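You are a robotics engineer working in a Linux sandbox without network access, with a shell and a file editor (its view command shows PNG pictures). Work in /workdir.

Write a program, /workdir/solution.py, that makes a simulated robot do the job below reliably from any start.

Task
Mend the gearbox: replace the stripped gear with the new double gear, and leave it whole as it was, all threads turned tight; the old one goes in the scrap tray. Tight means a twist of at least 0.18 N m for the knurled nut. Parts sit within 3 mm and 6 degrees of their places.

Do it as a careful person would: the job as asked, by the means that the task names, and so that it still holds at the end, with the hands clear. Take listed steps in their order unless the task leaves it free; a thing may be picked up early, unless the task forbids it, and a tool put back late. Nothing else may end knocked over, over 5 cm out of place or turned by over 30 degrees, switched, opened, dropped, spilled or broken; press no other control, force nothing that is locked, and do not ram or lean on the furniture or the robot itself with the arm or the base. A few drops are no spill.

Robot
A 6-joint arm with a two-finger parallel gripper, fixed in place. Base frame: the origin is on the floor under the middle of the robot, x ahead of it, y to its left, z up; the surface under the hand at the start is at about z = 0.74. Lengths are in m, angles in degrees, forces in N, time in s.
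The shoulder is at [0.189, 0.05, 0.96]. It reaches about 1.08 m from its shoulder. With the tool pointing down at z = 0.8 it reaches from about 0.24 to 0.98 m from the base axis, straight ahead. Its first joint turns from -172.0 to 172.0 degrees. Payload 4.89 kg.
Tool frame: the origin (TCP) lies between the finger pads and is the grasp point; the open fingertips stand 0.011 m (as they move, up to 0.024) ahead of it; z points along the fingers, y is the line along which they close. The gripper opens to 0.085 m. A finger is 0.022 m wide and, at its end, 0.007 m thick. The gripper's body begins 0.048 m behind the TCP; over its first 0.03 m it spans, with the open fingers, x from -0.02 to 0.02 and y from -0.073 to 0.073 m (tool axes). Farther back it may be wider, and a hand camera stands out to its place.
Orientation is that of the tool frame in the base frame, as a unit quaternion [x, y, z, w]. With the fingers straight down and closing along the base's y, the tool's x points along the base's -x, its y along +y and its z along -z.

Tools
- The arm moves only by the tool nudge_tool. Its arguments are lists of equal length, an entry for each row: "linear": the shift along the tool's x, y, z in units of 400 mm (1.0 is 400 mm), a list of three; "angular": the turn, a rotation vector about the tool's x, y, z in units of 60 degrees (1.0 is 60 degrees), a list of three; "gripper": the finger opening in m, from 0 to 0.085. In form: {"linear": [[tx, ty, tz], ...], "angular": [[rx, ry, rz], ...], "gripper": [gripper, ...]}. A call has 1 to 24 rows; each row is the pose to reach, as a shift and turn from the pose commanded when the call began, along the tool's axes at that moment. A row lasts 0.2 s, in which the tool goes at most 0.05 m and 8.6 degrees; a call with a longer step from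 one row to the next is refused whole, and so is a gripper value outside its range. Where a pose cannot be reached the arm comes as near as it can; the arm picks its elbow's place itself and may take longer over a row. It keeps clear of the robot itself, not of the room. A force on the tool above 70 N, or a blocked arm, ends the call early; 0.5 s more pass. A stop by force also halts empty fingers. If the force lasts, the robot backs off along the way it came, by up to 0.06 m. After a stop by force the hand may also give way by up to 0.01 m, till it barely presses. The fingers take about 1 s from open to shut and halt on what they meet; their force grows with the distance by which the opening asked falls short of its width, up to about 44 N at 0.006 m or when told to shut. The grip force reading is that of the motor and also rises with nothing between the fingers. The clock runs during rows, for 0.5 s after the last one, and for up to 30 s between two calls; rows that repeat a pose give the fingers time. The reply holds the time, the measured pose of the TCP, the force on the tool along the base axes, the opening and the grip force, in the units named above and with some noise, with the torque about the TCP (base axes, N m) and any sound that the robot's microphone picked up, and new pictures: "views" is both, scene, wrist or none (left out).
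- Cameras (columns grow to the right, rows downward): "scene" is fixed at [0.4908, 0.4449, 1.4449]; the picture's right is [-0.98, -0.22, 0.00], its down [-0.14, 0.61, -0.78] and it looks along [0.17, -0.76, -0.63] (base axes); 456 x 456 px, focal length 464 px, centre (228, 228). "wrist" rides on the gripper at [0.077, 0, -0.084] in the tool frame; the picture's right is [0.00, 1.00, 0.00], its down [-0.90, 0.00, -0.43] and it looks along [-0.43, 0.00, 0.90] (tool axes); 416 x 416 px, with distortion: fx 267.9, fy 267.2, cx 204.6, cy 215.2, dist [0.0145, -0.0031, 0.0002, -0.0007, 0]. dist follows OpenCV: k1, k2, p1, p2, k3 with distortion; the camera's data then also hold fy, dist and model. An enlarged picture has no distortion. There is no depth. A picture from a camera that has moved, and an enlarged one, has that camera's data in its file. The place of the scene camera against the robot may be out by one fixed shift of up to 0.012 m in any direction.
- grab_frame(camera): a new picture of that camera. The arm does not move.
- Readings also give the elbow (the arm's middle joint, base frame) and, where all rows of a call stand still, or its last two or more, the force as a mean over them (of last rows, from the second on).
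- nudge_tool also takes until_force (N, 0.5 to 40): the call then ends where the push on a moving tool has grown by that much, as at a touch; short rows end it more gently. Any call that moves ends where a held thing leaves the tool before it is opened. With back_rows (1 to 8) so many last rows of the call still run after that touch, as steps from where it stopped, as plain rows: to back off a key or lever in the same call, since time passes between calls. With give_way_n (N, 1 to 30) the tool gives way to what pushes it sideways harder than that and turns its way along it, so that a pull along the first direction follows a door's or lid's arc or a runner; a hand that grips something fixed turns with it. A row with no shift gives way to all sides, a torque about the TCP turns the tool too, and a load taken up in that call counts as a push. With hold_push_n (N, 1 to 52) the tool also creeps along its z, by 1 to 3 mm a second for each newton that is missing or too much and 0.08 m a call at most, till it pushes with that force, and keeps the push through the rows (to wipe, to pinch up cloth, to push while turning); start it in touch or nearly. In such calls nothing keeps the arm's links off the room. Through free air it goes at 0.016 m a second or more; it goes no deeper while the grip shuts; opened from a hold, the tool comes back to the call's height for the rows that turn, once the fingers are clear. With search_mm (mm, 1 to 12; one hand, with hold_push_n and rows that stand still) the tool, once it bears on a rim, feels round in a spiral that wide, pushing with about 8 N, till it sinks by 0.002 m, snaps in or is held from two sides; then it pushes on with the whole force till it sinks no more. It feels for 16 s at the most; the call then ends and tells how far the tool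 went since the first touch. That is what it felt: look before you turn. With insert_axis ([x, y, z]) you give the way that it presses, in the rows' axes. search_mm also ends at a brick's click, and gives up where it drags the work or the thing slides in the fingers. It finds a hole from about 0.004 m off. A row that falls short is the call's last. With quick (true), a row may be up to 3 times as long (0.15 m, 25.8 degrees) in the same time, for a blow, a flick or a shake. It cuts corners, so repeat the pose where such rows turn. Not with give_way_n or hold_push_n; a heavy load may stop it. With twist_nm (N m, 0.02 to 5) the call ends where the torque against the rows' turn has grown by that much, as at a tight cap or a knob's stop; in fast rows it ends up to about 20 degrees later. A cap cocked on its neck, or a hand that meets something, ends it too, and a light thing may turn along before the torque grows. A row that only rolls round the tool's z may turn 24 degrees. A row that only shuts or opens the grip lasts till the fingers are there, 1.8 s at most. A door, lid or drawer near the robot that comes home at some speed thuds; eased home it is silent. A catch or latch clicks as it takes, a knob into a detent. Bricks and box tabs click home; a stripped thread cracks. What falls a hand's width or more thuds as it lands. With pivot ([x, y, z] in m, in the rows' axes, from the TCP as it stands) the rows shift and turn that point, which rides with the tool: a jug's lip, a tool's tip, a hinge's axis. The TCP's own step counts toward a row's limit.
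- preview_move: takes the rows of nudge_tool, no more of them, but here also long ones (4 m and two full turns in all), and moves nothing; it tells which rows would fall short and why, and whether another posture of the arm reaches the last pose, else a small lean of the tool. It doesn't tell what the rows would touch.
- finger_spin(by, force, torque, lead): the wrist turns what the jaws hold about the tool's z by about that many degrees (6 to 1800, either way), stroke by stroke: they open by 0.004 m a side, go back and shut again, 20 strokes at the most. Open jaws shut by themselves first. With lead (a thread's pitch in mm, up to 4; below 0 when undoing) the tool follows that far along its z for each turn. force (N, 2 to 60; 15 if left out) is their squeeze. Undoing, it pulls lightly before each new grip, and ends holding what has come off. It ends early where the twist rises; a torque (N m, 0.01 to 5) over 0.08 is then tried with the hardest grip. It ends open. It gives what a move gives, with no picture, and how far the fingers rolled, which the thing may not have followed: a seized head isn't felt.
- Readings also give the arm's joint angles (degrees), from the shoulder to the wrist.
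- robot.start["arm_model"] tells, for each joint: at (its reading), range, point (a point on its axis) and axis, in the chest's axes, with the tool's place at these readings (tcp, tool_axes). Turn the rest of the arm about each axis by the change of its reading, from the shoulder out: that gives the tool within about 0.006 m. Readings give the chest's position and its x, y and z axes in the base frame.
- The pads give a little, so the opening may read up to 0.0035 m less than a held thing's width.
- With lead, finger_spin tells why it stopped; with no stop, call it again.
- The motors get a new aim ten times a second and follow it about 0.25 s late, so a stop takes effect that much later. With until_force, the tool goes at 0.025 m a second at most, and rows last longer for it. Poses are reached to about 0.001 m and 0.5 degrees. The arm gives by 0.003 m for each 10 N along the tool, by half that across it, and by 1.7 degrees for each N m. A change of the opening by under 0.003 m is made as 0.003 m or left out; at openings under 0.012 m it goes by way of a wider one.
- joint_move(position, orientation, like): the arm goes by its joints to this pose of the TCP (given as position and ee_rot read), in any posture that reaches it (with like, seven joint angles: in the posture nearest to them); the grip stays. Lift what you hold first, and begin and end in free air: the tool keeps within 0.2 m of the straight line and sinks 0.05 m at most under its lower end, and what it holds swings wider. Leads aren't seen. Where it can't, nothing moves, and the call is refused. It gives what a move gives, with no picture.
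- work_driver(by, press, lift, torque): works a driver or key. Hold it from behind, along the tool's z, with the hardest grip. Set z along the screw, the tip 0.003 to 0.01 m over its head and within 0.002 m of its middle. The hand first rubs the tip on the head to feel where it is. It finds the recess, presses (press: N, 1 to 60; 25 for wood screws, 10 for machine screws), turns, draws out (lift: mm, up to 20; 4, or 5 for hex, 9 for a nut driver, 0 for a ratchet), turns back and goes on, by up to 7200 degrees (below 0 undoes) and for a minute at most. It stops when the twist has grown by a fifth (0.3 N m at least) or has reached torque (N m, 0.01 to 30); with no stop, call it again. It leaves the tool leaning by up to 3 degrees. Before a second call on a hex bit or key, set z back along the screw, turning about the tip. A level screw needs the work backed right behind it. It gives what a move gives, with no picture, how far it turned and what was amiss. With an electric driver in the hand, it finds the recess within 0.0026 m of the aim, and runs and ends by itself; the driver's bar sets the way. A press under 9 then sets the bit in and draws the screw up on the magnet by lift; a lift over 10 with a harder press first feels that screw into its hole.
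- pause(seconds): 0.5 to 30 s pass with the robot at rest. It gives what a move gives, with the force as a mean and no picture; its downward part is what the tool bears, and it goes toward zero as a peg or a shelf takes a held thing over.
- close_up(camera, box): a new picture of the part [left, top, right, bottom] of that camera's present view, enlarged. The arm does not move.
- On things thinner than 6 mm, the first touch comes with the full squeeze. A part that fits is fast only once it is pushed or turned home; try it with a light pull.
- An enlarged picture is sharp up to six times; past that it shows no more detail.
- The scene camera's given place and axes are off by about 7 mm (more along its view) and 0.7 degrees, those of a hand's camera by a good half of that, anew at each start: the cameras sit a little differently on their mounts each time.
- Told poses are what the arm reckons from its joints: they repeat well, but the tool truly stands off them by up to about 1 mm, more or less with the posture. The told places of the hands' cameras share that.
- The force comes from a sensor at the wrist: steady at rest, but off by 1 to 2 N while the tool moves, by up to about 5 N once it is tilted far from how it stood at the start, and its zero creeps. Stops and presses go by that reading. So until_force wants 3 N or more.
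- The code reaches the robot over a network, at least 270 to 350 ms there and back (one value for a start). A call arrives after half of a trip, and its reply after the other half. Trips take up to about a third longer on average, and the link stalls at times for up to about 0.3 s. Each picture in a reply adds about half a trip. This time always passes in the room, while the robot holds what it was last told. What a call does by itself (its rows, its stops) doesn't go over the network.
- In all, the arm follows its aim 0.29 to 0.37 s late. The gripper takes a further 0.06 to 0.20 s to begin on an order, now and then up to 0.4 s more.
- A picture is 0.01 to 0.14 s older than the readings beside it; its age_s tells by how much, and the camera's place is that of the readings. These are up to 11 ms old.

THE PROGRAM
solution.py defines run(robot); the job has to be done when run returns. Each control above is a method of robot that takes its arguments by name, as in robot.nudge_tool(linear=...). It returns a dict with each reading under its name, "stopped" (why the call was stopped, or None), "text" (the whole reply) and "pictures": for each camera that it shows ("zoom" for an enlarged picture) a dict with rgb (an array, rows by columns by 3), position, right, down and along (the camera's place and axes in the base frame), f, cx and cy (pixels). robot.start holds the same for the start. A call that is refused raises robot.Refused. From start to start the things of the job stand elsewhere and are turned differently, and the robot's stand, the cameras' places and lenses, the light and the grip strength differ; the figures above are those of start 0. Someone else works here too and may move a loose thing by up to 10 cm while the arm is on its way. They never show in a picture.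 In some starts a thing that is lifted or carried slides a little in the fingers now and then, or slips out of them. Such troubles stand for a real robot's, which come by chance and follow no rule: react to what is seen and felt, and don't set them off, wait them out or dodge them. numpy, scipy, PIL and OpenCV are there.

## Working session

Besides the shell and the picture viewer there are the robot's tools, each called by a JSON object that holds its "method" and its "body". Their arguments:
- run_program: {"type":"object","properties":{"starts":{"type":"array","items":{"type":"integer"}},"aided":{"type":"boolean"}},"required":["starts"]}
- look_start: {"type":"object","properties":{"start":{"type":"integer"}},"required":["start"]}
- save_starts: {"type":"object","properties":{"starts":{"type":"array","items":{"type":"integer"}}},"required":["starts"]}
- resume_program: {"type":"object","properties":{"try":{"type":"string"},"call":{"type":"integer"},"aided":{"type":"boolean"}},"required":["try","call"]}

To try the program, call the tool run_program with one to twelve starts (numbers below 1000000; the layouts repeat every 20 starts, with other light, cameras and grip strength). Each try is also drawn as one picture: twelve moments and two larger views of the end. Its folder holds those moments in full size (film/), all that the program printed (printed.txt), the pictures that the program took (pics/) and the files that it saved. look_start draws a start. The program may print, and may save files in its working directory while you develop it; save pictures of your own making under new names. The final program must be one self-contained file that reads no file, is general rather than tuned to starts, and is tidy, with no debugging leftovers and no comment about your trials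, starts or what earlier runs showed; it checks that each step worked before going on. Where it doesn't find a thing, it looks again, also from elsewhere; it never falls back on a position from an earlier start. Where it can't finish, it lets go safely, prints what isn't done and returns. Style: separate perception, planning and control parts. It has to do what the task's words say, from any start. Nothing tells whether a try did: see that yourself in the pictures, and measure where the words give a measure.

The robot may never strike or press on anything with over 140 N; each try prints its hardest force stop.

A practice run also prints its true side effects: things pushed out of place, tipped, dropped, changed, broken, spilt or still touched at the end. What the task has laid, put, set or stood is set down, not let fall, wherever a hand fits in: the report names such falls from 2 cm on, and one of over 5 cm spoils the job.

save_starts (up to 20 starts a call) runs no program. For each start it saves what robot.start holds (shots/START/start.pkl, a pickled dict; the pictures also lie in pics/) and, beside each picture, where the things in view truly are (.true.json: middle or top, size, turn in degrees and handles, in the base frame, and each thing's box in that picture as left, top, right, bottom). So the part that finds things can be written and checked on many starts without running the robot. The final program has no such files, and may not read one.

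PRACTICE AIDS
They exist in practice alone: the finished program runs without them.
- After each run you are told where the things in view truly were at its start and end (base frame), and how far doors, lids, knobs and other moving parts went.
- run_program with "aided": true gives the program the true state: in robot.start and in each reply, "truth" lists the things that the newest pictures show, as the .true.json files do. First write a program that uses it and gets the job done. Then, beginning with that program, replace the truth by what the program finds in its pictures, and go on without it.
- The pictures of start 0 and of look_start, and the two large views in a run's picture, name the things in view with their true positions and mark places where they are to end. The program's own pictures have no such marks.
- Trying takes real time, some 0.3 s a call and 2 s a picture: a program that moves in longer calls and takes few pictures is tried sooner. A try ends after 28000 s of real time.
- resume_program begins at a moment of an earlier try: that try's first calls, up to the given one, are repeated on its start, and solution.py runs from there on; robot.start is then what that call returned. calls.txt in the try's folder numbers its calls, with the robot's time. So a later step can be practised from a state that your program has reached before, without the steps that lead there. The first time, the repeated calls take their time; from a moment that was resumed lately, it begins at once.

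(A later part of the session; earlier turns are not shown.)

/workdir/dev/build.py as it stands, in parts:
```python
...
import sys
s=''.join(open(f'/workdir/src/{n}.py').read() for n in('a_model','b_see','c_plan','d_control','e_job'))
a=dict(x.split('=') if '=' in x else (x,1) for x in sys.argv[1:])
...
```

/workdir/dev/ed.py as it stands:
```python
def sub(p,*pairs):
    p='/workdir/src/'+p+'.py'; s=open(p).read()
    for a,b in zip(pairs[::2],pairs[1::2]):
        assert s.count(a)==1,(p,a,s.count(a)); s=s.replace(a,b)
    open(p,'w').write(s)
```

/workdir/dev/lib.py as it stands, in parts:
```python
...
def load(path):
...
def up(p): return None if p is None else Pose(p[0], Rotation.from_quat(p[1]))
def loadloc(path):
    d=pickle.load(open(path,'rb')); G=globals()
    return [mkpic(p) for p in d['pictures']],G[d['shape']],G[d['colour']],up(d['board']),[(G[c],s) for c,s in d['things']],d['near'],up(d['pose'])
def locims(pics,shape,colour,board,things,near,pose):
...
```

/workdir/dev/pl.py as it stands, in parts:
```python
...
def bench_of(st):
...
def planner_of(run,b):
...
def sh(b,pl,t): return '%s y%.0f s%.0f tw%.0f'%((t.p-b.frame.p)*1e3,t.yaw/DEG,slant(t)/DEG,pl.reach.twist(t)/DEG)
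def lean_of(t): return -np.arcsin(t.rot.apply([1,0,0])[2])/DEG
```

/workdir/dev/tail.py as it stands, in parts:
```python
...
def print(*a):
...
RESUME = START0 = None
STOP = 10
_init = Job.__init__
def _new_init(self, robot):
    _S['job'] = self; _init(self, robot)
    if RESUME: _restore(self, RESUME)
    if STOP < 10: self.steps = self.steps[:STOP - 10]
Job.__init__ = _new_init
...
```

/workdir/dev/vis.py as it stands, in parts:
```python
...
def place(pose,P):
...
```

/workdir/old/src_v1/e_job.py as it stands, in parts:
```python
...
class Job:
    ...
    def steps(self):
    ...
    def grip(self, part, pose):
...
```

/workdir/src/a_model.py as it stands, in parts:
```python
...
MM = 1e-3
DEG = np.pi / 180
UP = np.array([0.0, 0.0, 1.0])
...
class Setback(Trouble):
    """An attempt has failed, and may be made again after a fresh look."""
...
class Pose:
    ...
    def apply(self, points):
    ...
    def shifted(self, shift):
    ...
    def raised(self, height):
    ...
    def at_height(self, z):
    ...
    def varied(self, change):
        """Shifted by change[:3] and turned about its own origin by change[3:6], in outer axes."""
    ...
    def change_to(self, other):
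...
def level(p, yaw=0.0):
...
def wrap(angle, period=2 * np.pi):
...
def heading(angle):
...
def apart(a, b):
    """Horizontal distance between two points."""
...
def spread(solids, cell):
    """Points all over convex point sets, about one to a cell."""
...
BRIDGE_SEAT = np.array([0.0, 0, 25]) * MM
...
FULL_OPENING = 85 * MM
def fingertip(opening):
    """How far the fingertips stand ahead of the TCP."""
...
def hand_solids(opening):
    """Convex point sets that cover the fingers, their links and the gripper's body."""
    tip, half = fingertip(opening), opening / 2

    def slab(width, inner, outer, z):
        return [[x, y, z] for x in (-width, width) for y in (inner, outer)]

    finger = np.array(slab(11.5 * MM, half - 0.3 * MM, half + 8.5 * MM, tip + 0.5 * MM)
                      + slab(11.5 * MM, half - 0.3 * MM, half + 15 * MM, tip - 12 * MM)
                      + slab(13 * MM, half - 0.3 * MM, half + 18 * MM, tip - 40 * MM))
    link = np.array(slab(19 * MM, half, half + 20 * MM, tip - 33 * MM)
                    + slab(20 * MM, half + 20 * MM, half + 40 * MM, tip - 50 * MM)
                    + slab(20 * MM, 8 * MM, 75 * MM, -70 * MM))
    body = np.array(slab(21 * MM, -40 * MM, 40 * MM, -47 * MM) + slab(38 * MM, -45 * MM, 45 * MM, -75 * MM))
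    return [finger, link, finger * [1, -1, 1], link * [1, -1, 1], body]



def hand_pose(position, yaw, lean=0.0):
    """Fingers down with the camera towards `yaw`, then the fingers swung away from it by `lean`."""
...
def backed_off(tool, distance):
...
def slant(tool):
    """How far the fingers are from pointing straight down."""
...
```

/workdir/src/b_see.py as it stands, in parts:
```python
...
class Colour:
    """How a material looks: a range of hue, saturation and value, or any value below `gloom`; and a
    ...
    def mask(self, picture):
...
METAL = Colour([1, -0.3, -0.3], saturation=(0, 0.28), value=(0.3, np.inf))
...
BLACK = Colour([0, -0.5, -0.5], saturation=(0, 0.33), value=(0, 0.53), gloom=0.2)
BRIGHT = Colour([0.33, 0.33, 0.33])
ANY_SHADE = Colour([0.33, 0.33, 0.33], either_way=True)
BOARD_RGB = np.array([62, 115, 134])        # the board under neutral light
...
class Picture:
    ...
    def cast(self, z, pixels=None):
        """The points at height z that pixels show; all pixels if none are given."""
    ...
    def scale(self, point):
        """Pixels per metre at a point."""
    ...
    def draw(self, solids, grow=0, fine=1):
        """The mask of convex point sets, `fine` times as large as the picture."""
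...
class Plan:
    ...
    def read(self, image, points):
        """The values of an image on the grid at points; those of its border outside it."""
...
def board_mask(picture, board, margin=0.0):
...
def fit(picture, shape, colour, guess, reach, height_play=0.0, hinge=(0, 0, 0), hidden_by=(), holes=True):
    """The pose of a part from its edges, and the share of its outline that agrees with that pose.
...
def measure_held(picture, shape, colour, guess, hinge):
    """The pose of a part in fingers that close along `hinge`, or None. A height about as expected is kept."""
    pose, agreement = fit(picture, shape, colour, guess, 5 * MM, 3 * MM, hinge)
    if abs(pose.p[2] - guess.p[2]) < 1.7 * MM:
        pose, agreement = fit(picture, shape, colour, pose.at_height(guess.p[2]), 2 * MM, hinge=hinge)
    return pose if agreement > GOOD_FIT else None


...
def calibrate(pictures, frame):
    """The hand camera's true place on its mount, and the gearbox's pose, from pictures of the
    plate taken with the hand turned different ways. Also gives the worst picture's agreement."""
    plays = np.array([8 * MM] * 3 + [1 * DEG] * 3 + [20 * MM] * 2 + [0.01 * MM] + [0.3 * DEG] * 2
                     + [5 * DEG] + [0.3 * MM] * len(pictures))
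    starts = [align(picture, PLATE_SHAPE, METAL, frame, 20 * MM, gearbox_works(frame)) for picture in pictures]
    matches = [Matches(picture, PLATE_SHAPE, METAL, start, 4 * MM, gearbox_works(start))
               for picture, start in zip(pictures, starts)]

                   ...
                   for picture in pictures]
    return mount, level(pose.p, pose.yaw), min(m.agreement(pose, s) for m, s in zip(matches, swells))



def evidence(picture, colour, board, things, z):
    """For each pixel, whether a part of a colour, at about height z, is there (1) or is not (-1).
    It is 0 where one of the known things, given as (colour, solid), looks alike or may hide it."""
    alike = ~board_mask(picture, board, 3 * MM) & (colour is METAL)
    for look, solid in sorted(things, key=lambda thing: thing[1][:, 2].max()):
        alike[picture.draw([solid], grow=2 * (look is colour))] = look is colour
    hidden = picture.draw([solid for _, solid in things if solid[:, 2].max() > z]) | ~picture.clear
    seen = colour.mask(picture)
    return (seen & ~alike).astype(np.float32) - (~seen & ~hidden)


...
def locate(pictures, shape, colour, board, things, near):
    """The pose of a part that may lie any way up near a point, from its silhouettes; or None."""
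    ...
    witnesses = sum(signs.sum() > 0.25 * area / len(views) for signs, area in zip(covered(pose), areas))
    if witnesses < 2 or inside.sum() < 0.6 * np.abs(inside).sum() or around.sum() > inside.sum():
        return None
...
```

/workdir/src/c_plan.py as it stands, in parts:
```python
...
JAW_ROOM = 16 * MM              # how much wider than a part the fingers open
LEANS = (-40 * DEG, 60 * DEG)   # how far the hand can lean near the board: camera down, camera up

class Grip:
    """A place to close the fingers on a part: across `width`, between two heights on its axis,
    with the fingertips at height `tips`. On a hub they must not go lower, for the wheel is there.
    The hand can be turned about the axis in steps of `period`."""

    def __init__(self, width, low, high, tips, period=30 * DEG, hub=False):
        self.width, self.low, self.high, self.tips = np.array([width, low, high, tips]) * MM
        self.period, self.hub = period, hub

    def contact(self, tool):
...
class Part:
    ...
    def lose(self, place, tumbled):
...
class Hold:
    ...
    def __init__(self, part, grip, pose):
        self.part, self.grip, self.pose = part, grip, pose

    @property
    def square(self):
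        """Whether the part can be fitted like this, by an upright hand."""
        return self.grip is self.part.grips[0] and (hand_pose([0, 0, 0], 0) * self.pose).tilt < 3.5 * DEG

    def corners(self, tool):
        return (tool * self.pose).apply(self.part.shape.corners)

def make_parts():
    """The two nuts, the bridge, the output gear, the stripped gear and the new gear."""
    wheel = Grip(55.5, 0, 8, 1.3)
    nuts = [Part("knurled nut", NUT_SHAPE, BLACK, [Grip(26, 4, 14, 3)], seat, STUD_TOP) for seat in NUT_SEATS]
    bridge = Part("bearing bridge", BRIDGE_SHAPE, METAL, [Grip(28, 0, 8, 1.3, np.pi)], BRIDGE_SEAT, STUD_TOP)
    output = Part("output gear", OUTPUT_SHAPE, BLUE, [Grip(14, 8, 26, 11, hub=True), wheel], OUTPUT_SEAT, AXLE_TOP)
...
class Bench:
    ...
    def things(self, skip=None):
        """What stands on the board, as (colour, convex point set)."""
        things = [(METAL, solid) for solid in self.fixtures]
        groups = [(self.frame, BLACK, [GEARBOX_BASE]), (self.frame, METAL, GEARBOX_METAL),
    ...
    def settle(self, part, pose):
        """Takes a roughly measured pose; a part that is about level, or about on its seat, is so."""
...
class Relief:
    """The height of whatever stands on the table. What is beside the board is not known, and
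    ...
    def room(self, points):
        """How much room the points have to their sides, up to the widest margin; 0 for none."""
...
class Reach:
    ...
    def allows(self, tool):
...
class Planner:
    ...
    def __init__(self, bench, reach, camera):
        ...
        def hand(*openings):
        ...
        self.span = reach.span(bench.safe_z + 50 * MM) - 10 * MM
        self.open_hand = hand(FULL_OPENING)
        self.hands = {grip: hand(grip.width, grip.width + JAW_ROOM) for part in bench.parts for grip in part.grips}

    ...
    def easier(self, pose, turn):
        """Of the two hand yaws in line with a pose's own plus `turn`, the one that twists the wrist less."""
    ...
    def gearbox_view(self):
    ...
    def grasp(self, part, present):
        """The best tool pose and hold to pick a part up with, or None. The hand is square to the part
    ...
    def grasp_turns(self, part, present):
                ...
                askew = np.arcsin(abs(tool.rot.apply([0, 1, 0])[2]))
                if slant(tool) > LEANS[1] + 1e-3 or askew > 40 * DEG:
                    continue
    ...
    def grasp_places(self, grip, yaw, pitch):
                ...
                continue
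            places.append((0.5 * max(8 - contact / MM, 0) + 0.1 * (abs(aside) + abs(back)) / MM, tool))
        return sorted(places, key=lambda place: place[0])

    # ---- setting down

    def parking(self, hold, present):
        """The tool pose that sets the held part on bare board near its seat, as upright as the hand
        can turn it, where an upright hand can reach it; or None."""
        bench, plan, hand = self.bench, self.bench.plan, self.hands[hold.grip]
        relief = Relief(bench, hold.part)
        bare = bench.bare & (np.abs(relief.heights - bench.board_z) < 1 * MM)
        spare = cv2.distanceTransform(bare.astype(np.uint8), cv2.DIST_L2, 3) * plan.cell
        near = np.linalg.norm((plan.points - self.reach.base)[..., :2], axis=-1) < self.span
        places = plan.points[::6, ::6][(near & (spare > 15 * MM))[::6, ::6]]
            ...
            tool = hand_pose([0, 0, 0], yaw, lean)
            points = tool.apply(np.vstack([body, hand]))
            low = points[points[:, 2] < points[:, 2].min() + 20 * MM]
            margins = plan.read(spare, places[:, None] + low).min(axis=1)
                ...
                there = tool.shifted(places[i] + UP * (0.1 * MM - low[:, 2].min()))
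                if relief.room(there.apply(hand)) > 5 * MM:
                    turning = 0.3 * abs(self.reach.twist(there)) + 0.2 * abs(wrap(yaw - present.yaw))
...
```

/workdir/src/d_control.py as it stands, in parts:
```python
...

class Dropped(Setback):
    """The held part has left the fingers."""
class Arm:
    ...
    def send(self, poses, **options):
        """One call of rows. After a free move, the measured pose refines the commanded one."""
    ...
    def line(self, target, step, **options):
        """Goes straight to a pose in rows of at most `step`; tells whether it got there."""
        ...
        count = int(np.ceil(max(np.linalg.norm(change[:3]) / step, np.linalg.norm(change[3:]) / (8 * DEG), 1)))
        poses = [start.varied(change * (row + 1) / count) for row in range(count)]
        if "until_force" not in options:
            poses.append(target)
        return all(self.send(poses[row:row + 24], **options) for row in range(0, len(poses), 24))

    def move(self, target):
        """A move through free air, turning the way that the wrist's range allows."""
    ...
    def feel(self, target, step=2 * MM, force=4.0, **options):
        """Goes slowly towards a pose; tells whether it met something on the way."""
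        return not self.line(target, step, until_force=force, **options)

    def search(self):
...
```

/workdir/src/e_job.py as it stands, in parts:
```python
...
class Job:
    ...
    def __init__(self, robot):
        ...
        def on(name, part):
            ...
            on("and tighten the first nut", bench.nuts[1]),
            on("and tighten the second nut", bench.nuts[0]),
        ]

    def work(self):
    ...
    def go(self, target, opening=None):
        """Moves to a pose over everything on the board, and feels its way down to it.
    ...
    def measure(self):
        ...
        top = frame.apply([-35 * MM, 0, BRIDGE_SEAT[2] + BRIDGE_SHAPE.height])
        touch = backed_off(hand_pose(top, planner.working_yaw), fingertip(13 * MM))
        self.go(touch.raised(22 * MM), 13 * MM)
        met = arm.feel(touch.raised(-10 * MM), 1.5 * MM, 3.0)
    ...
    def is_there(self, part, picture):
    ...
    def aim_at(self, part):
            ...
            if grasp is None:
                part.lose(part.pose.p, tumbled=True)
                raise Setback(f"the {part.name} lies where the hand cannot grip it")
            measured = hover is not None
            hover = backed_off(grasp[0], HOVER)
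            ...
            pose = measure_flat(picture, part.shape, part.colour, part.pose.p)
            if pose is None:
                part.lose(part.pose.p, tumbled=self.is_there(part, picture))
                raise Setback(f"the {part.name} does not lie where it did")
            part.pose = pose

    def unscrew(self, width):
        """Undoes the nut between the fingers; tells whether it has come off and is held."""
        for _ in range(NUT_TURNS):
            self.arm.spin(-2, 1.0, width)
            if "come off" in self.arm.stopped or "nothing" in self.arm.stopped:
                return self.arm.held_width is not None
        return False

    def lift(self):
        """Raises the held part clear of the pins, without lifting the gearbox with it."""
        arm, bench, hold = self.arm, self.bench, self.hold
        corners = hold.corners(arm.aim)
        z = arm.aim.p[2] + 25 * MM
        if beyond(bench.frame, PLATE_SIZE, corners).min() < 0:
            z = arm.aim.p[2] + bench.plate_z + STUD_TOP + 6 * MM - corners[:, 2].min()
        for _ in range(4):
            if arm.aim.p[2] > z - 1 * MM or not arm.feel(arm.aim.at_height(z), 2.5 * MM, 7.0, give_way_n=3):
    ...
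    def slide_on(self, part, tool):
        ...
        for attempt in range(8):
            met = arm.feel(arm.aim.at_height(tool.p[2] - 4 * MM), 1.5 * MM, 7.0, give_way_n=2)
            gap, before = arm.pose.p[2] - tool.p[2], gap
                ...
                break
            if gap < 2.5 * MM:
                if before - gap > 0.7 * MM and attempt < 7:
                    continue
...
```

```bash
cd /workdir && cat > /tmp/e1.py <<'EOF'
exec(open('/workdir/dev/ed.py').read())
sub('a_model',"link * [1, -1, 1], body]\n\n\n\n","link * [1, -1, 1], body]\n\n\n")
sub('b_see',"zip(matches, swells))\n\n\n\ndef evidence","zip(matches, swells))\n\n\ndef evidence",
'''    """The pose of a part in fingers that close along `hinge`, or None. A height about as expected is kept."""
    pose, agreement = fit(picture, shape, colour, guess, 5 * MM, 3 * MM, hinge)
    if abs(pose.p[2] - guess.p[2]) < 1.7 * MM:
        pose, agreement = fit(picture, shape, colour, pose.at_height(guess.p[2]), 2 * MM, hinge=hinge)
''','''    """The pose of a part in fingers that close along `hinge`, or None. One picture tells little
    about its height, so that is kept as expected unless the part has plainly slid."""
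    pose, agreement = fit(picture, shape, colour, guess, 5 * MM, hinge=hinge)
    if agreement < 0.75 or np.linalg.norm(np.cross(pose.p - guess.p, hinge)) > 1.3 * MM:
        pose, agreement = fit(picture, shape, colour, guess, 5 * MM, 3 * MM, hinge)
''')
sub('c_plan',"LEANS = (-40 * DEG, 60 * DEG)   # how far the hand can lean near the board: camera down, camera up",
"LEANS = (-60 * DEG, 40 * DEG)   # how far the hand can lean near the board: camera up, camera down",
"if slant(tool) > LEANS[1] + 1e-3 or askew","if slant(tool) > 1e-3 - LEANS[0] or askew",
'''            points = tool.apply(np.vstack([body, hand]))
''','''            points = tool.apply(np.vstack([body, hand[hand[:, 2] > -20 * MM]]))
''',
"if relief.room(there.apply(hand)) > 5 * MM:","if relief.room(there.raised(0.5 * MM).apply(hand)) > 5 * MM:")
sub('d_control','''        poses = [start.varied(change * (row + 1) / count) for row in range(count)]
        if "until_force" not in options:
            poses.append(target)
        return all(self.send(poses[row:row + 24], **options) for row in range(0, len(poses), 24))
''','''        count = min(count, MOST_ROWS - 1)
        return self.send([start.varied(change * (row + 1) / count) for row in range(count)] + [target], **options)
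''')
EOF
grep -n "line(" src/*.py; sed -n 1,60p runs/016_start9/log.txt | grep "^   #" | cut -c1-120 | head -30
```

```text
src/d_control.py:47:    def line(self, target, step, **options):
src/d_control.py:65:            if not self.line(leg, step) and (self.stopped or not self.line(leg, step / 2)):
src/d_control.py:70:        return not self.line(target, step, until_force=force, **options)
   #2 t4 nudge  -> [ 432.5 -518.5 1135.4] yaw-179.3 s0 F[-0.2  0.5 -0.2] Tz0.00 o85.3 
   #4 t6 nudge  -> [ 426.  -500.5 1134.9] yaw-179.9 s0 F[ 0.2 -0.6  0.1] Tz0.00 o85.3 
   #6 t12 nudge  -> [ 433.2 -467.5  950. ] yaw-89.7 s0 F[ 0.1 -0.2  0.7] Tz0.01 o85.3 
   #8 t16 nudge  -> [ 460.7 -499.5 1049.9] yaw-179.8 s0 F[-0.1  0.2  0. ] Tz-0.02 o85.3 
   #10 t19 nudge  -> [ 481.1 -499.5  880.3] yaw-179.7 s0 F[ 0.3 -0.2  0.4] Tz0.02 o85.3 
   #12 t23 nudge  -> [ 348.  -532.5  950.2] yaw90.2 s0 F[0.5 0.  0.1] Tz-0.01 o85.3 
   #14 t25 nudge  -> [ 518.2 -532.   950. ] yaw90.3 s0 F[-0.4 -0.1  0.2] Tz-0.02 o85.3 
   #16 t31 nudge  -> [ 435.  -464.3  866.8] yaw90.2 s0 F[ 0.6 -0.5  0.3] Tz0.00 o12.7 
   #17 t33 nudge {'until_force': 8.0} -> [ 435.  -464.1  863.9] yaw90.2 s0 F[0.4 0.1 0.6] Tz-0.01 o12.7 
   #18 t37 nudge {'until_force': 3.0} -> [ 434.8 -464.1  842.3] yaw90.2 s0 F[ 0.1 -0.3  1. ] Tz0.00 o12.7 stopped in row
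   #19 t38 nudge  -> [ 434.1 -463.8  877.2] yaw90.2 s0 F[ 0.2  0.2 -0.4] Tz-0.02 o12.7 
   #20 t44 nudge  -> [ 434.7 -506.9  875.1] yaw90.2 s0 F[0.  0.5 0.3] Tz-0.01 o84.8 
   #22 t46 nudge  -> [ 434.8 -506.8  875.1] yaw90.2 s0 F[0.1 0.7 0.3] Tz-0.01 o84.8 
   #24 t50 nudge  -> [ 426.6 -500.4 1135.3] yaw179.7 s0 F[ 0.  -0.1 -0.2] Tz-0.03 o84.8 
   #26 t56 nudge  -> [ 430.5 -500.2 1135.5] yaw179.5 s0 F[-0.4 -0.1  0.3] Tz-0.02 o84.8 
   #28 t60 nudge  -> [ 435.  -572.1  904.8] yaw120.1 s0 F[0.  0.1 0.4] Tz-0.01 o42.4 
   #29 t65 nudge {'until_force': 5.0} -> [ 434.5 -571.8  845.4] yaw120.2 s0 F[-0.1 -0.2  0.6] Tz-0.01 o42.4 
   #30 t133 finge {'by': -720, 'force': 30, 'torque': 1.0, 'lead': -1.0} -> [ 435.4 -571.6  848. ] yaw120.1 s0 F[-0.01 -
   #31 t202 finge {'by': -720, 'force': 30, 'torque': 1.0, 'lead': -1.0} -> [ 435.6 -571.8  851.1] yaw119.8 s0 F[ 0.21 -
   #32 t273 finge {'by': -720, 'force': 30, 'torque': 1.0, 'lead': -1.0} -> [ 435.6 -571.8  853.8] yaw119.7 s0 F[ 0.08 -
   #33 t282 finge {'by': -720, 'force': 30, 'torque': 1.0, 'lead': -1.0} -> [ 435.6 -572.   858.7] yaw-100.4 s0 F[ 0.5 -
   #34 t284 nudge  -> [ 435.5 -572.3  867.2] yaw-100.4 s0 F[ 0.2 -0.5 -0.6] Tz-0.02 o25.6 
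   #35 t289 nudge  -> [ 492.3 -631.8  867. ] yaw120.3 s0 F[-0.4 -0.2 -0.3] Tz-0.01 o25.6 
```

```bash
cd /workdir && python3 - <<'EOF'
s=open('/tmp/e1.py').read()
s=s[:s.index("sub('d_control'")]
exec(s)
sub('d_control','''    def line(self, target, step, **options):
        """Goes straight to a pose in rows of at most `step`; tells whether it got there."""
        start, change = self.aim, self.aim.change_to(target)
        count = int(np.ceil(max(np.linalg.norm(change[:3]) / step, np.linalg.norm(change[3:]) / (8 * DEG), 1)))
        poses = [start.varied(change * (row + 1) / count) for row in range(count)]
        if "until_force" not in options:
            poses.append(target)
        return all(self.send(poses[row:row + 24], **options) for row in range(0, len(poses), 24))
''','''    def line(self, target, step):
        """The rows, of at most `step`, that go straight to a pose."""
        change = self.aim.change_to(target)
        count = int(np.ceil(max(np.linalg.norm(change[:3]) / step, np.linalg.norm(change[3:]) / (8 * DEG), 1)))
        return [self.aim.varied(change * (row + 1) / count) for row in range(count)]

    def travel(self, target, step):
        """Goes straight to a pose; tells whether it got there."""
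        poses = self.line(target, step) + [target]
        return all(self.send(poses[row:row + MOST_ROWS]) for row in range(0, len(poses), MOST_ROWS))
''',
"if not self.line(leg, step) and (self.stopped or not self.line(leg, step / 2)):","if not self.travel(leg, step) and (self.stopped or not self.travel(leg, step / 2)):",
'''        """Goes slowly towards a pose; tells whether it met something on the way."""
        return not self.line(target, step, until_force=force, **options)
''','''        """Goes slowly towards a pose, in one call; tells whether it met something on the way."""
        step = max(step, np.linalg.norm(target.p - self.aim.p) / (MOST_ROWS - 0.5))
        return not self.send(self.line(target, step), until_force=force, **options)
''',
'''class Dropped(Setback):''','''MOST_ROWS = 24      # in one call


class Dropped(Setback):''')
sub('e_job',"arm.aim.at_height(tool.p[2] - 4 * MM), 1.5 * MM, 7.0, give_way_n=2)","arm.aim.at_height(tool.p[2] - 9 * MM), 1.5 * MM, 7.0, give_way_n=2)",
"            if gap < 2.5 * MM:\n","            if gap < 3.5 * MM:\n")
EOF
grep -h "slide_on" -A14 runs/016_start{9,10,11}/log.txt | grep -v "TRUE\|stock" | sed "s/{'until_force': \([0-9.]*\), 'give_way_n': \([0-9]\)}/u\1g\2/; s/  */ /g" | cut -c1-130 | grep "slide_on\|g2\|hold_push"
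```

```text
 > slide_on new double gear 
 #126 t718 nudge u7.0g2 -> [ 435.6 -495.6 823.6] yaw86.0 s0 F[-0.5 -1.1 0.3] Tz-0.02 o22.8 
 #127 t720 nudge u7.0g2 -> [ 435.6 -495.3 821.7] yaw86.0 s0 F[-0.2 -1.1 1.5] Tz-0.01 o22.8 stopped in row 4: FORCE
 #128 t722 nudge u7.0g2 -> [ 435.6 -495.4 821.7] yaw86.0 s0 F[ 0.1 -1.1 1.1] Tz-0.01 o22.8 stopped in row 3: FORCE
 > slide_on output gear 
 #149 t771 nudge u7.0g2 -> [ 436. -531. 833.3] yaw85.5 s0 F[ 0.1 -0.5 1.3] Tz-0.01 o14.0 stopped in row 21: FORCE
 #150 t772 nudge u7.0g2 -> [ 436. -531. 833.3] yaw85.5 s0 F[ 0. -0.7 1.2] Tz0.00 o14.0 stopped in row 3: FORCE
 > slide_on bearing bridge 
 #171 t817 nudge u7.0g2 -> [ 435.1 -499.6 834.8] yaw90.2 s0 F[ 0. -0.8 1.5] Tz-0.02 o28.0 stopped in row 19: FORCE
 #172 t819 nudge u7.0g2 -> [ 435.1 -499.5 834.8] yaw90.2 s0 F[-0.3 -0.2 2.6] Tz-0.02 o28.0 stopped in row 3: FORCE
 > slide_on new double gear 
 #150 t756 nudge u7.0g2 -> [ 535. -347.1 822.3] yaw94.2 s0 F[0.5 0.6 0. ] Tz0.02 o22.8 
 #151 t757 nudge u7.0g2 -> [ 535. -347.2 821.8] yaw94.2 s0 F[0.2 0.7 1.2] Tz0.01 o22.8 stopped in row 3: FORCE
 #152 t759 nudge u7.0g2 -> [ 535. -347.2 821.8] yaw94.2 s0 F[0.3 0.8 1.1] Tz0.01 o22.8 stopped in row 3: FORCE
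 > slide_on output gear 
 #200 t864 nudge u7.0g2 -> [ 534.7 -383.5 833. ] yaw87.0 s0 F[0.1 1. 1.1] Tz0.02 o14.0 stopped in row 21: FORCE
 #201 t866 nudge u7.0g2 -> [ 534.7 -383.5 833. ] yaw87.0 s0 F[0. 1. 1.] Tz0.02 o14.0 stopped in row 3: FORCE
 > slide_on bearing bridge 
 #222 t909 nudge u7.0g2 -> [ 535.2 -349.7 834.4] yaw90.2 s0 F[-0.3 0.5 -0.1] Tz0.00 o28.1 stopped in row 19: FORCE
 #223 t911 nudge u7.0g2 -> [ 535.2 -349.8 834.4] yaw90.2 s0 F[0. 0.8 0.4] Tz-0.01 o28.1 stopped in row 3: FORCE
 > slide_on new double gear 
 #236 t967 nudge u7.0g2 -> [ 585.2 -496.6 822.9] yaw86.1 s0 F[-0.7 0.6 0.1] Tz0.01 o22.7 
 #237 t969 nudge u7.0g2 -> [ 584.5 -496.6 821.8] yaw86.1 s0 F[-1.3 0.3 0.8] Tz0.01 o22.7 stopped in row 3: FORCE
 #238 t970 nudge u7.0g2 -> [ 584.5 -496.6 821.8] yaw86.1 s0 F[-1.3 -0.1 0.6] Tz0.00 o22.7 stopped in row 3: FORCE
 > slide_on output gear 
 #259 t1015 nudge u7.0g2 -> [ 584.6 -533.9 833.8] yaw83.8 s0 F[ 0.1 -0.4 0.5] Tz0.00 o14.0 stopped in row 21: FORCE
 #260 t1017 nudge u7.0g2 -> [ 584.6 -533.9 833.8] yaw83.8 s0 F[-0.3 -0.1 0.9] Tz-0.01 o14.0 stopped in row 3: FORCE
 > slide_on bearing bridge 
 #305 t1114 nudge u7.0g2 -> [ 584.8 -500.5 835.3] yaw89.8 s0 F[-0.8 0.9 0.4] Tz-0.01 o28.1 stopped in row 19: FORCE
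 #306 t1115 nudge u7.0g2 -> [ 584.9 -500.6 835.2] yaw89.8 s0 F[-0.7 0.1 0.3] Tz0.02 o28.1 stopped in row 3: FORCE
```

```bash
cd /workdir && cat > dev/tl.py <<'EOF'
"""tl.py BATCHGLOB [shape] : redo all locates and compare with truth"""
exec(open('/workdir/dev/lib.py').read())
import glob,re
from multiprocessing import Pool
NAMES={'BLACK':'knurled nut','GREEN':'double gear','ORANGE':'stripped','BLUE':'output gear','METAL':'bearing bridge'}
items=[]
for run in sorted(glob.glob('/workdir/runs/'+sys.argv[1])):
    try: L=open(run+'/log.txt').read().split('\n')
    except FileNotFoundError: continue
    T=[]
    for l in L:
        m=re.match(r'\s+TRUE (.*?) \(([-0-9., ]+)\) (\S+) (\S+)',l)
        if m: T.append((m.group(1),np.array(eval(m.group(2))),m.group(3),m.group(4)))
        m=re.match(r'\s+loc(\d+) #\d+ (\w+)',l)
        if m and (len(sys.argv)<3 or sys.argv[2] in m.group(2)): items.append((run,int(m.group(1)),T[-40:]))
def one(a):
    run,i,T=a; L=loadloc(f'{run}/loc{i:03d}.pkl'); name=NAMES[[k for k in NAMES if globals()[k] is L[2]][0]]
    T=[t for t in T if name in t[0] and (name!='double gear' or 'stripped' not in t[0])]
    near=[t for t in T if apart(t[1],L[5])<0.04]; t=near[-1] if near else None
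    t0=time.time(); new=locate(*L[:6]); out='%s:%d %s'%(run[14:],i,name[:7])
    if t: out+=' true z%.0f tilt %s'%(t[1][2]*1e3,t[3])
    for p in (L[6],new):
        out+=' | '+('None' if p is None else ('%s'%((p.apply(UP*L[1].height/2)-t[1])*1e3).round(1) if t else 'NO TRUTH')+' tilt %.0f'%(p.tilt/DEG))
    return out+' %.1fs'%(time.time()-t0)
if __name__=='__main__':
    for r in Pool(2).imap(one,items): print(r)
EOF
cat > /tmp/e2.py <<'EOF'
exec(open('/workdir/dev/ed.py').read())
sub('b_see','''    alike = ~board_mask(picture, board, 3 * MM) & (colour is METAL)
    for look, solid in sorted(things, key=lambda thing: thing[1][:, 2].max()):
        alike[picture.draw([solid], grow=2 * (look is colour))] = look is colour
    hidden = picture.draw([solid for _, solid in things if solid[:, 2].max() > z]) | ~picture.clear
    seen = colour.mask(picture)
    return (seen & ~alike).astype(np.float32) - (~seen & ~hidden)
''','''    on_board, seen = board_mask(picture, board, 3 * MM), colour.mask(picture)
    margin = max(2, round(1.5 * MM * picture.scale(picture.cast(z, picture.centre))))
    alike = ~on_board & (colour is METAL)
    for look, solid in sorted(things, key=lambda thing: thing[1][:, 2].max()):
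        same = look is colour or (look is GREY and colour in (METAL, BLACK))
        alike[picture.draw([solid], grow=margin * same)] = same
    hidden = picture.draw([solid for _, solid in things if solid[:, 2].max() > z]) | ~picture.clear
    if colour is BLACK:         # its faces may shine
        seen |= GREY.mask(picture) & on_board & ~picture.draw([solid for _, solid in things], grow=margin)
        hidden |= DULL.mask(picture)
    return (seen & ~alike).astype(np.float32) - (~seen & ~hidden)
''',
'''BRIGHT = Colour([0.33, 0.33, 0.33])
''','''DULL = Colour([0, -0.5, -0.5], saturation=(0, 0.33), value=(0, 0.68))
GREY = Colour([1, -0.3, -0.3], saturation=(0, 0.28))
BRIGHT = Colour([0.33, 0.33, 0.33])
''',
"or around.sum() > inside.sum():","or around.sum() > 1.15 * inside.sum():")
sub('c_plan',"things = [(METAL, solid) for solid in self.fixtures]","things = [(GREY, solid) for solid in self.fixtures]")
sub('../dev/lib',"[(G[c],s) for c,s in d['things']]","[(G['GREY' if c=='METAL' and s[:,2].max()<up(d['board']).p[2]+.0101 and s[:,2].max()>up(d['board']).p[2]+.0099 else c],s) for c,s in d['things']]")
EOF
python3 /tmp/e2.py; OMP_NUM_THREADS=1 python3 dev/tl.py '01[56]*'
```

```text
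015_start13:1 double  true z798 tilt 0 | [ 0.3 -0.5 -0.4] tilt 1 | [ 0.3 -0.5 -0.4] tilt 1 1.8s
015_start3:1 bearing true z754 tilt 0 | [-0.1  1.8  0.2] tilt 1 | [-0.1  1.8  0.2] tilt 1 2.8s
015_start4:1 knurled true z757 tilt 0 | [-66.   30.2   7.1] tilt 100 | [-0.2  0.3  0.1] tilt 0 1.8s
016_start0:1 knurled true z757 tilt 0 | [ 0.   1.8 -0.2] tilt 1 | [ 0.   1.8 -0.2] tilt 1 1.5s
016_start0:2 double  true z760 tilt 0 | [-0.3  1.  -0.4] tilt 0 | [-0.3  1.  -0.4] tilt 0 2.3s
016_start0:3 output  true z763 tilt 0 | [-0.6  1.8 -0.4] tilt 0 | [-0.6  1.8 -0.4] tilt 0 2.5s
016_start1:1 knurled true z757 tilt 0 | [-0.8 -1.  -0. ] tilt 0 | [-0.8 -1.  -0. ] tilt 0 1.6s
016_start1:2 knurled true z757 tilt 180 | [-1.4  0.2  0.4] tilt 179 | [-1.4 -0.   0.2] tilt 180 1.6s
016_start1:3 knurled true z757 tilt 180 | [-1.  -0.8  0.2] tilt 180 | [-1.  -0.8  0.2] tilt 180 1.3s
016_start1:4 knurled true z757 tilt 180 | [-0.9 -0.4  0.2] tilt 180 | [-0.9 -0.4  0.2] tilt 180 1.4s
016_start10:1 strippe true z764 tilt 0 | [-0.6 -0.6 -0.2] tilt 7 | [-0.8 -0.6 -0. ] tilt 7 2.0s
016_start10:2 output  true z788 tilt 0 | [ -0.1   0.6 -25.3] tilt 0 | [ -0.1   0.6 -25.3] tilt 0 2.3s
016_start11:1 strippe true z764 tilt 0 | [-0.2 -1.3  0.7] tilt 8 | [ 0.1 -1.1  0.7] tilt 8 1.9s
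016_start11:2 double  true z778 tilt 53 | [ 1.4 -0.2  0.6] tilt 55 | [ 1.4 -0.   0.6] tilt 55 1.6s
016_start11:3 double  true z760 tilt 0 | [ 0.7 -0.5  0.1] tilt 0 | [ 0.7 -0.5  0.1] tilt 0 2.5s
016_start11:4 bearing true z754 tilt 0 | [ 1.  -0.6  1.8] tilt 7 | [ 0.6 -0.2  1.5] tilt 6 2.5s
016_start15:1 strippe true z764 tilt 0 | [ 0.5 -4.7 -1.5] tilt 5 | [ 0.5 -4.7 -1.5] tilt 5 1.9s
016_start15:2 strippe true z764 tilt 0 | [-0.6 -4.3 -1.2] tilt 6 | [-0.6 -4.3 -1.2] tilt 6 2.0s
016_start15:3 strippe true z764 tilt 0 | [ 0.4 -2.  -1.4] tilt 7 | [ 0.2 -2.  -1.4] tilt 7 1.6s
016_start15:4 strippe true z764 tilt 0 | [ 1.1 -0.7 -1. ] tilt 6 | [ 1.1 -0.7 -1. ] tilt 6 1.6s
016_start15:5 double  true z760 tilt 0 | [ 0.2 -0.7 -0.4] tilt 0 | [ 0.2 -0.7 -0.4] tilt 0 1.8s
016_start16:1 output  true z763 tilt 0 | [-0.4  1.2 -0.4] tilt 0 | [-0.4  1.2 -0.4] tilt 0 2.0s
016_start16:2 output  true z763 tilt 0 | [-0.1  1.  -0.4] tilt 0 | [-0.1  1.  -0.4] tilt 0 2.4s
016_start2:1 knurled true z757 tilt 180 | [-1.6  0.6  0. ] tilt 179 | [-1.6  0.6  0. ] tilt 179 1.5s
016_start2:2 knurled true z757 tilt 180 | [-1.6  0.6 -0.4] tilt 180 | [-1.6  0.6 -0.4] tilt 179 1.5s
016_start2:3 knurled true z763 tilt 147 | [-0.8  4.  -5.9] tilt 6 | [-1.5  1.2 -0.3] tilt 147 2.3s
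016_start2:4 knurled true z763 tilt 147 | [-0.6  4.  -5.9] tilt 7 | [-1.4  1.3 -0.3] tilt 146 2.4s
016_start2:5 knurled true z763 tilt 147 | [-0.8  4.1 -5.9] tilt 6 | [-1.5  1.3 -0.3] tilt 147 2.4s
016_start2:6 knurled true z763 tilt 147 | [-0.7  3.8 -5.9] tilt 6 | [-1.4  1.2 -0.3] tilt 146 2.0s
016_start2:7 knurled true z763 tilt 147 | [-0.7  4.  -5.9] tilt 6 | [-1.4  1.1 -0.2] tilt 145 2.0s
016_start2:8 knurled true z763 tilt 147 | [-0.8  4.  -5.9] tilt 6 | [-1.5  1.2 -0.5] tilt 147 2.3s
016_start2:9 knurled true z763 tilt 147 | [-0.5  3.9 -5.9] tilt 7 | [-1.4  1.3 -0.7] tilt 148 2.1s
016_start5:1 knurled true z757 tilt 180 | [ 0.5 -0.2 -0.4] tilt 179 | [ 0.5 -0.2 -0.4] tilt 180 1.7s
016_start5:2 output  true z763 tilt 0 | [ 0.1  0.1 -0.3] tilt 0 | [ 0.1  0.1 -0.3] tilt 0 2.3s
016_start5:3 output  true z763 tilt 0 | [ 0.   0.1 -0.3] tilt 1 | [ 0.   0.  -0.3] tilt 0 2.4s
016_start5:4 output  true z763 tilt 0 | [-0.3 -0.5 -0.5] tilt 1 | [-0.3 -0.5 -0.5] tilt 0 2.7s
016_start5:5 knurled true z757 tilt 0 | [ 0.7  0.4 -0.6] tilt 1 | [ 0.7  0.4 -0.6] tilt 0 1.8s
016_start5:6 knurled true z763 tilt 90 | [-0.3 -0.1 -0.5] tilt 92 | [-0.2 -0.3 -0.5] tilt 92 1.6s
016_start5:7 knurled true z757 tilt 0 | [-0.4 -0.5 -0.8] tilt 0 | [-0.4 -0.5 -0.8] tilt 0 2.3s
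016_start6:1 knurled true z757 tilt 180 | [ 0.  -0.2  0. ] tilt 180 | [ 0.  -0.2  0. ] tilt 180 1.6s
016_start6:2 bearing true z754 tilt 0 | [ 0.  -0.2 -0.1] tilt 0 | [ 0.  -0.2 -0.1] tilt 0 2.7s
016_start6:3 output  true z763 tilt 0 | [-0.2 -0.6 -0. ] tilt 0 | [-0.2 -0.6 -0. ] tilt 0 2.6s
016_start6:4 output  true z763 tilt 0 | [ 0.1 -1.  -0. ] tilt 0 | [ 0.1 -1.  -0. ] tilt 0 2.8s
016_start6:5 bearing | NO TRUTH tilt 0 | NO TRUTH tilt 0 2.5s
016_start6:6 bearing | NO TRUTH tilt 0 | NO TRUTH tilt 0 2.5s
016_start6:7 bearing | NO TRUTH tilt 0 | NO TRUTH tilt 0 2.5s
016_start6:8 bearing | NO TRUTH tilt 0 | NO TRUTH tilt 0 2.5s
016_start6:9 bearing | NO TRUTH tilt 0 | NO TRUTH tilt 0 2.5s
016_start6:10 bearing | NO TRUTH tilt 0 | NO TRUTH tilt 0 2.3s
016_start6:11 bearing | NO TRUTH tilt 0 | NO TRUTH tilt 0 2.4s
016_start6:12 bearing | NO TRUTH tilt 0 | NO TRUTH tilt 0 2.6s
016_start6:13 bearing | NO TRUTH tilt 0 | NO TRUTH tilt 0 2.5s
016_start6:14 bearing | NO TRUTH tilt 0 | NO TRUTH tilt 0 2.4s
016_start6:15 bearing | NO TRUTH tilt 0 | NO TRUTH tilt 0 2.4s
016_start6:16 bearing | NO TRUTH tilt 0 | NO TRUTH tilt 0 2.6s
016_start7:1 knurled true z831 tilt 0 | [-0.5 -1.1 -0.8] tilt 2 | [-0.3 -1.2 -1. ] tilt 2 2.1s
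016_start8:1 double  true z760 tilt 0 | [ 0.2  0.5 -0.6] tilt 0 | [ 0.2  0.5 -0.6] tilt 0 1.7s
016_start8:2 double  true z760 tilt 0 | [-0.3  1.1 -0.6] tilt 0 | [-0.3  1.1 -0.6] tilt 0 1.6s
016_start8:3 double  true z779 tilt 58 | [-0.9  0.  -1.3] tilt 58 | [-0.9  0.  -1.3] tilt 58 1.9s
016_start8:4 double  true z760 tilt 0 | [-0.1  1.3 -0.8] tilt 0 | [-0.1  1.3 -0.8] tilt 0 1.9s
```

```bash
cd /workdir && cat > /tmp/e3.py <<'EOF'
exec(open('/workdir/dev/ed.py').read())
sub('c_plan',
'''    The hand can be turned about the axis in steps of `period`."""

    def __init__(self, width, low, high, tips, period=30 * DEG, hub=False):
        self.width, self.low, self.high, self.tips = np.array([width, low, high, tips]) * MM
        self.period, self.hub = period, hub
''','''    The hand can be turned about the axis in steps of `period`, and set off along the part's x by `offsets`."""

    def __init__(self, width, low, high, tips, period=30 * DEG, hub=False, offsets=(0,)):
        self.width, self.low, self.high, self.tips = np.array([width, low, high, tips]) * MM
        self.period, self.hub, self.offsets = period, hub, np.array(offsets) * MM
''',
'''        self.part, self.grip, self.pose = part, grip, pose

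    @property
    def square(self):
        """Whether the part can be fitted like this, by an upright hand."""
        return self.grip is self.part.grips[0] and (hand_pose([0, 0, 0], 0) * self.pose).tilt < 3.5 * DEG
''','''        self.part, self.grip, self.pose = part, grip, pose
        self.doubtful = False

    @property
    def square(self):
        """Whether the part can be fitted like this, by an upright hand."""
        return self.grip is self.part.grips[0] and not self.doubtful and abs(self.pose.p[0]) < 15 * MM \\
            and (hand_pose([0, 0, 0], 0) * self.pose).tilt < 3.5 * DEG
''',
'''    wheel = Grip(55.5, 0, 8, 1.3)
''','''    wheel, bar = Grip(55.5, 0, 8, 1.3), Grip(28, 0, 8, 1.3, np.pi, offsets=range(-60, 61, 20))
''',
"METAL, [Grip(28, 0, 8, 1.3, np.pi)], BRIDGE_SEAT","METAL, [bar], BRIDGE_SEAT",
'''            places.append((0.5 * max(8 - contact / MM, 0) + 0.1 * (abs(aside) + abs(back)) / MM, tool))
        return sorted(places, key=lambda place: place[0])
''','''            cost = 0.5 * max(8 - contact / MM, 0) + 0.1 * (abs(aside) + abs(back)) / MM
            places += [(cost + 6 * bool(x) + 0.03 * abs(x) / MM, tool.shifted([x, 0, 0])) for x in grip.offsets]
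        return sorted(places, key=lambda place: place[0])

    def shove(self, part):
        """The ends of a level stroke of the shut fingers that pushes a part out to more room, or None."""
        relief, options = Relief(self.bench, part), []
        spare = np.minimum(self.spare(relief), 30 * MM)
        body = part.pose.apply(spread(part.shape.bulk, 6 * MM))
        middle = body.mean(axis=0)
        for turn, aside in itertools.product(np.arange(0, 360, 30) * DEG, np.array([0, 8, -8]) * MM):
            yaw = self.easier(part.pose, turn + np.pi / 2)
            way = heading(part.pose.yaw + turn)
            along = (body - middle) @ way
            heel = body[along < along.min() + 6 * MM, 2]
            tips = middle + way * (along.min() - SHOVE_RUN_UP) + np.cross(UP, way) * aside
            tips[2] = max(heel.min() + 2 * MM, heel.max() - 6 * MM)
            start = backed_off(hand_pose(tips, yaw), fingertip(SHUT))
            cost = 0.5 * abs(aside) + 15 * MM * sum(abs(wrap(yaw - other, np.pi)) < 25 * DEG for other in part.shunned)
            for length in np.arange(0, 0.15, 6 * MM):
                if not relief.room(start.shifted(way * length).apply(self.shut_hand)):
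                    break
                moved = body + way * max(length - SHOVE_RUN_UP / 2, 0)
                cost += 30 * MM * np.mean(relief.plan.read(relief.heights, moved) > moved[:, 2] + 3 * MM)
                if length > SHOVE_RUN_UP + 10 * MM:
                    gain = np.percentile(relief.plan.read(spare, moved), 30)
                    options.append((cost + 0.05 * length - gain, start, start.shifted(way * length)))
        return next((stroke for _, *stroke in sorted(options, key=lambda option: option[0])
                     if all(self.reach.allows(tool) for tool in stroke)), None)
''',
'''    # ---- setting down

''','''    # ---- setting down

    def spare(self, relief):
        """At each place of the plan, how far it is to anything but bare board."""
        bare = self.bench.bare & (np.abs(relief.heights - self.bench.board_z) < 1 * MM)
        return cv2.distanceTransform(bare.astype(np.uint8), cv2.DIST_L2, 3) * relief.plan.cell

''',
'''        bare = bench.bare & (np.abs(relief.heights - bench.board_z) < 1 * MM)
        spare = cv2.distanceTransform(bare.astype(np.uint8), cv2.DIST_L2, 3) * plan.cell
''','''        spare = self.spare(relief)
''',
"        self.open_hand = hand(FULL_OPENING)\n","        self.open_hand, self.shut_hand = hand(FULL_OPENING), hand(SHUT)\n",
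"LEANS = (","SHUT = 13 * MM                  # the opening of fingers that touch or push\nSHOVE_RUN_UP = 24 * MM          # how far short of a part a push begins\nLEANS = (",
)
sub('e_job',"planner.working_yaw), fingertip(13 * MM))","planner.working_yaw), fingertip(SHUT))","touch.raised(22 * MM), 13 * MM)","touch.raised(22 * MM), SHUT)",
'''                part.lose(part.pose.p, tumbled=True)
                raise Setback(f"the {part.name} lies where the hand cannot grip it")
''','''                self.shove(part)
                raise Setback(f"the {part.name} lay where the hand could not grip it")
''',
'''            if pose is None:
                part.lose(part.pose.p, tumbled=self.is_there(part, picture))
                raise Setback(f"the {part.name} does not lie where it did")
            part.pose = pose
''','''            if pose is None:
                there = self.is_there(part, picture)
                if there and part.tumbled:
                    grasp[1].doubtful = True
                    return grasp
                part.lose(part.pose.p, tumbled=there)
                raise Setback(f"the {part.name} does not lie as it did")
            part.pose = pose

    def shove(self, part):
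        """Pushes a part gently out of a tight place, if there is a way to."""
        arm, stroke = self.arm, self.planner.shove(part)
        part.lose(part.pose.p, tumbled=True)
        if stroke:
            start, end = stroke
            part.shunned.append(start.yaw)
            self.go(start, SHUT)
            arm.feel(end, 4 * MM, 4.5)
            part.lose(part.last_place + arm.aim.p - start.p, tumbled=True)
            arm.move(arm.aim.shifted(5 * MM * (start.p - end.p) / apart(start.p, end.p)))
''',
'''            on("and tighten the second nut", bench.nuts[0]),
''','''            on("and tighten the second nut", bench.nuts[0]),
            ("leave the stripped gear in the scrap tray", self.is_scrapped, self.scrap),
''')
sub('../dev/tail',"STOP = 10","STOP = 11","if STOP < 10: self.steps = self.steps[:STOP - 10]","if STOP < 11: self.steps = self.steps[:STOP - 11]")
EOF
python3 /tmp/e3.py; cat > dev/t8.py <<'EOF'
exec(open('/workdir/dev/pl.py').read())
run='016_start6'; d=pickle.load(open(f'/workdir/runs/{run}/loc005.pkl','rb')); b=bench_of(d['state']); pl=planner_of(run,b)
p=b.bridge; p.pose=up(d['pose']); b.settle(p,p.pose); print((p.pose.p-b.frame.p)*1e3,p.pose.yaw/DEG)
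now=pl.gearbox_view(); t0=time.time()
g=pl.grasp(p,now); print(g and (sh(b,pl,g[0]),lean_of(g[0]),g[1].pose.p),time.time()-t0)
for k in range(3):
    t0=time.time(); s=pl.shove(p); print(s and [sh(b,pl,t) for t in s],time.time()-t0)
    if s: p.shunned.append(s[0].yaw)
for dx in (-52,-60,-70,52,60,70):
  for dy in (0,30):
    p.shunned=[]; p.pose=level(b.frame.p*[1,1,0]+[dx*MM,dy*MM,b.board_z],np.pi/2); t0=time.time()
    g=pl.grasp(p,now); s=pl.shove(p); print(dx,dy,g and (sh(b,pl,g[0]),lean_of(g[0]),g[1].pose.p*1e3),s and [sh(b,pl,t) for t in s],time.time()-t0)
run='016_start1'; d=pickle.load(open(f'/workdir/runs/{run}/loc002.pkl','rb')); b=bench_of(d['state']); pl=planner_of(run,b)
nut=b.nuts[0]; nut.pose=up(d['pose']); now=pl.gearbox_view()
for k in range(4):
    t0=time.time(); t,h=pl.grasp(nut,now); nut.pose=None; q=pl.parking(h,t); P=q*h.pose; print(sh(b,pl,t),lean_of(t),'->',sh(b,pl,q),lean_of(q),'tilt',P.tilt/DEG,'low',(P.apply(nut.shape.corners)[:,2].min()-b.board_z)*1e3,time.time()-t0)
    if P.tilt<70*DEG: break
    ax=np.cross(UP,P.rot.apply(UP)); ax/=np.linalg.norm(ax); P=P.varied([0,0,0,*(ax*((90*DEG if P.tilt<109*DEG else np.pi)-P.tilt))]); nut.pose=P.raised(b.board_z-P.apply(nut.shape.corners)[:,2].min())
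EOF
python3 dev/t8.py
```

```text
[ 68.55  11.33 -35.  ] 92.99999999999999
None 12.415939569473267
['[114.72 102.19  -9.03] y153 s0 tw6', '[98.37 70.12 -9.03] y153 s0 tw9'] 0.19988441467285156
['[ 66.13 -96.94  -9.03] y-177 s0 tw48', '[ 64.25 -60.99  -9.03] y-177 s0 tw47'] 0.19715404510498047
['[136.55 -23.28  -9.03] y63 s0 tw-78', '[104.47  -6.93  -9.03] y63 s0 tw-78'] 0.18484139442443848
-52 0 None ['[-60.09 108.    -9.03] y180 s0 tw41', '[-60.09 -36.    -9.03] y180 s0 tw49'] 15.844695091247559
-52 30 ('[-52.   100.52  -9.55] y90 s4 tw-49', np.float64(4.000000000000001), array([-68.57,  -0.  ,  30.3 ])) ['[-60.09 -78.    -9.03] y180 s0 tw51', '[-60.09  60.    -9.03] y180 s0 tw44'] 16.760607719421387
-60 0 None ['[ -60.09 -108.     -9.03] y180 s0 tw52', '[-60.09  36.    -9.03] y180 s0 tw45'] 15.334797859191895
-60 30 ('[-60.   100.52  -9.55] y90 s4 tw-49', np.float64(4.000000000000001), array([-68.57,  -0.  ,  30.3 ])) ['[-60.09 -78.    -9.03] y180 s0 tw51', '[-60.09  66.    -9.03] y180 s0 tw43'] 15.884949445724487
-70 0 None ['[-70.09 108.    -9.03] y180 s0 tw41', '[-70.09  72.    -9.03] y180 s0 tw43'] 16.04133367538452
-70 30 ('[-70.   100.52  -9.55] y90 s4 tw-48', np.float64(4.000000000000001), array([-68.57,  -0.  ,  30.3 ])) ['[-62.09 -78.    -9.03] y180 s0 tw51', '[-62.09 -30.    -9.03] y180 s0 tw49'] 16.920320510864258
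52 0 None ['[  59.91 -108.     -9.03] y180 s0 tw46', '[ 59.91 -72.    -9.03] y180 s0 tw44'] 12.969002962112427
52 30 None ['[ 59.91 -78.    -9.03] y180 s0 tw45', '[ 59.91 -42.    -9.03] y180 s0 tw43'] 13.32597279548645
60 0 None ['[  59.91 -108.     -9.03] y180 s0 tw46', '[ 59.91 -72.    -9.03] y180 s0 tw44'] 12.170019626617432
60 30 None ['[ 59.91 -78.    -9.03] y180 s0 tw45', '[ 59.91 -42.    -9.03] y180 s0 tw43'] 12.445441961288452
70 0 None ['[120.86  88.32  -9.03] y150 s0 tw4', '[102.86  57.14  -9.03] y150 s0 tw6'] 12.041455030441284
70 30 None ['[120.86 118.32  -9.03] y150 s0 tw2', '[102.86  87.14  -9.03] y150 s0 tw4'] 12.954423189163208
[  23.3  -110.12   -8.3 ] y103 s1 tw-18 0.7499999999999787 -> [ -31.59 -151.72  -12.94] y30 s60 tw-86 -60.00000000000001 tilt 120.00000000000001 low 2.5837168574084357 23.266738414764404
[ -27.   -144.59   -9.  ] y180 s44 tw63 44.00000000000001 -> [ -31.59 -151.72  -12.94] y30 s60 tw-86 -60.00000000000001 tilt 76.00000000000003 low 5.945664852130439 5.688558578491211
[ -15.66 -142.54   -4.14] y30 s6 tw-87 5.999999999999999 -> [ -31.59 -151.72  -12.94] y30 s60 tw-86 -60.00000000000001 tilt 24.000000000000004 low 7.6397472674516465 6.362061023712158<string>:364: RuntimeWarning: invalid value encountered in arcsin
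```

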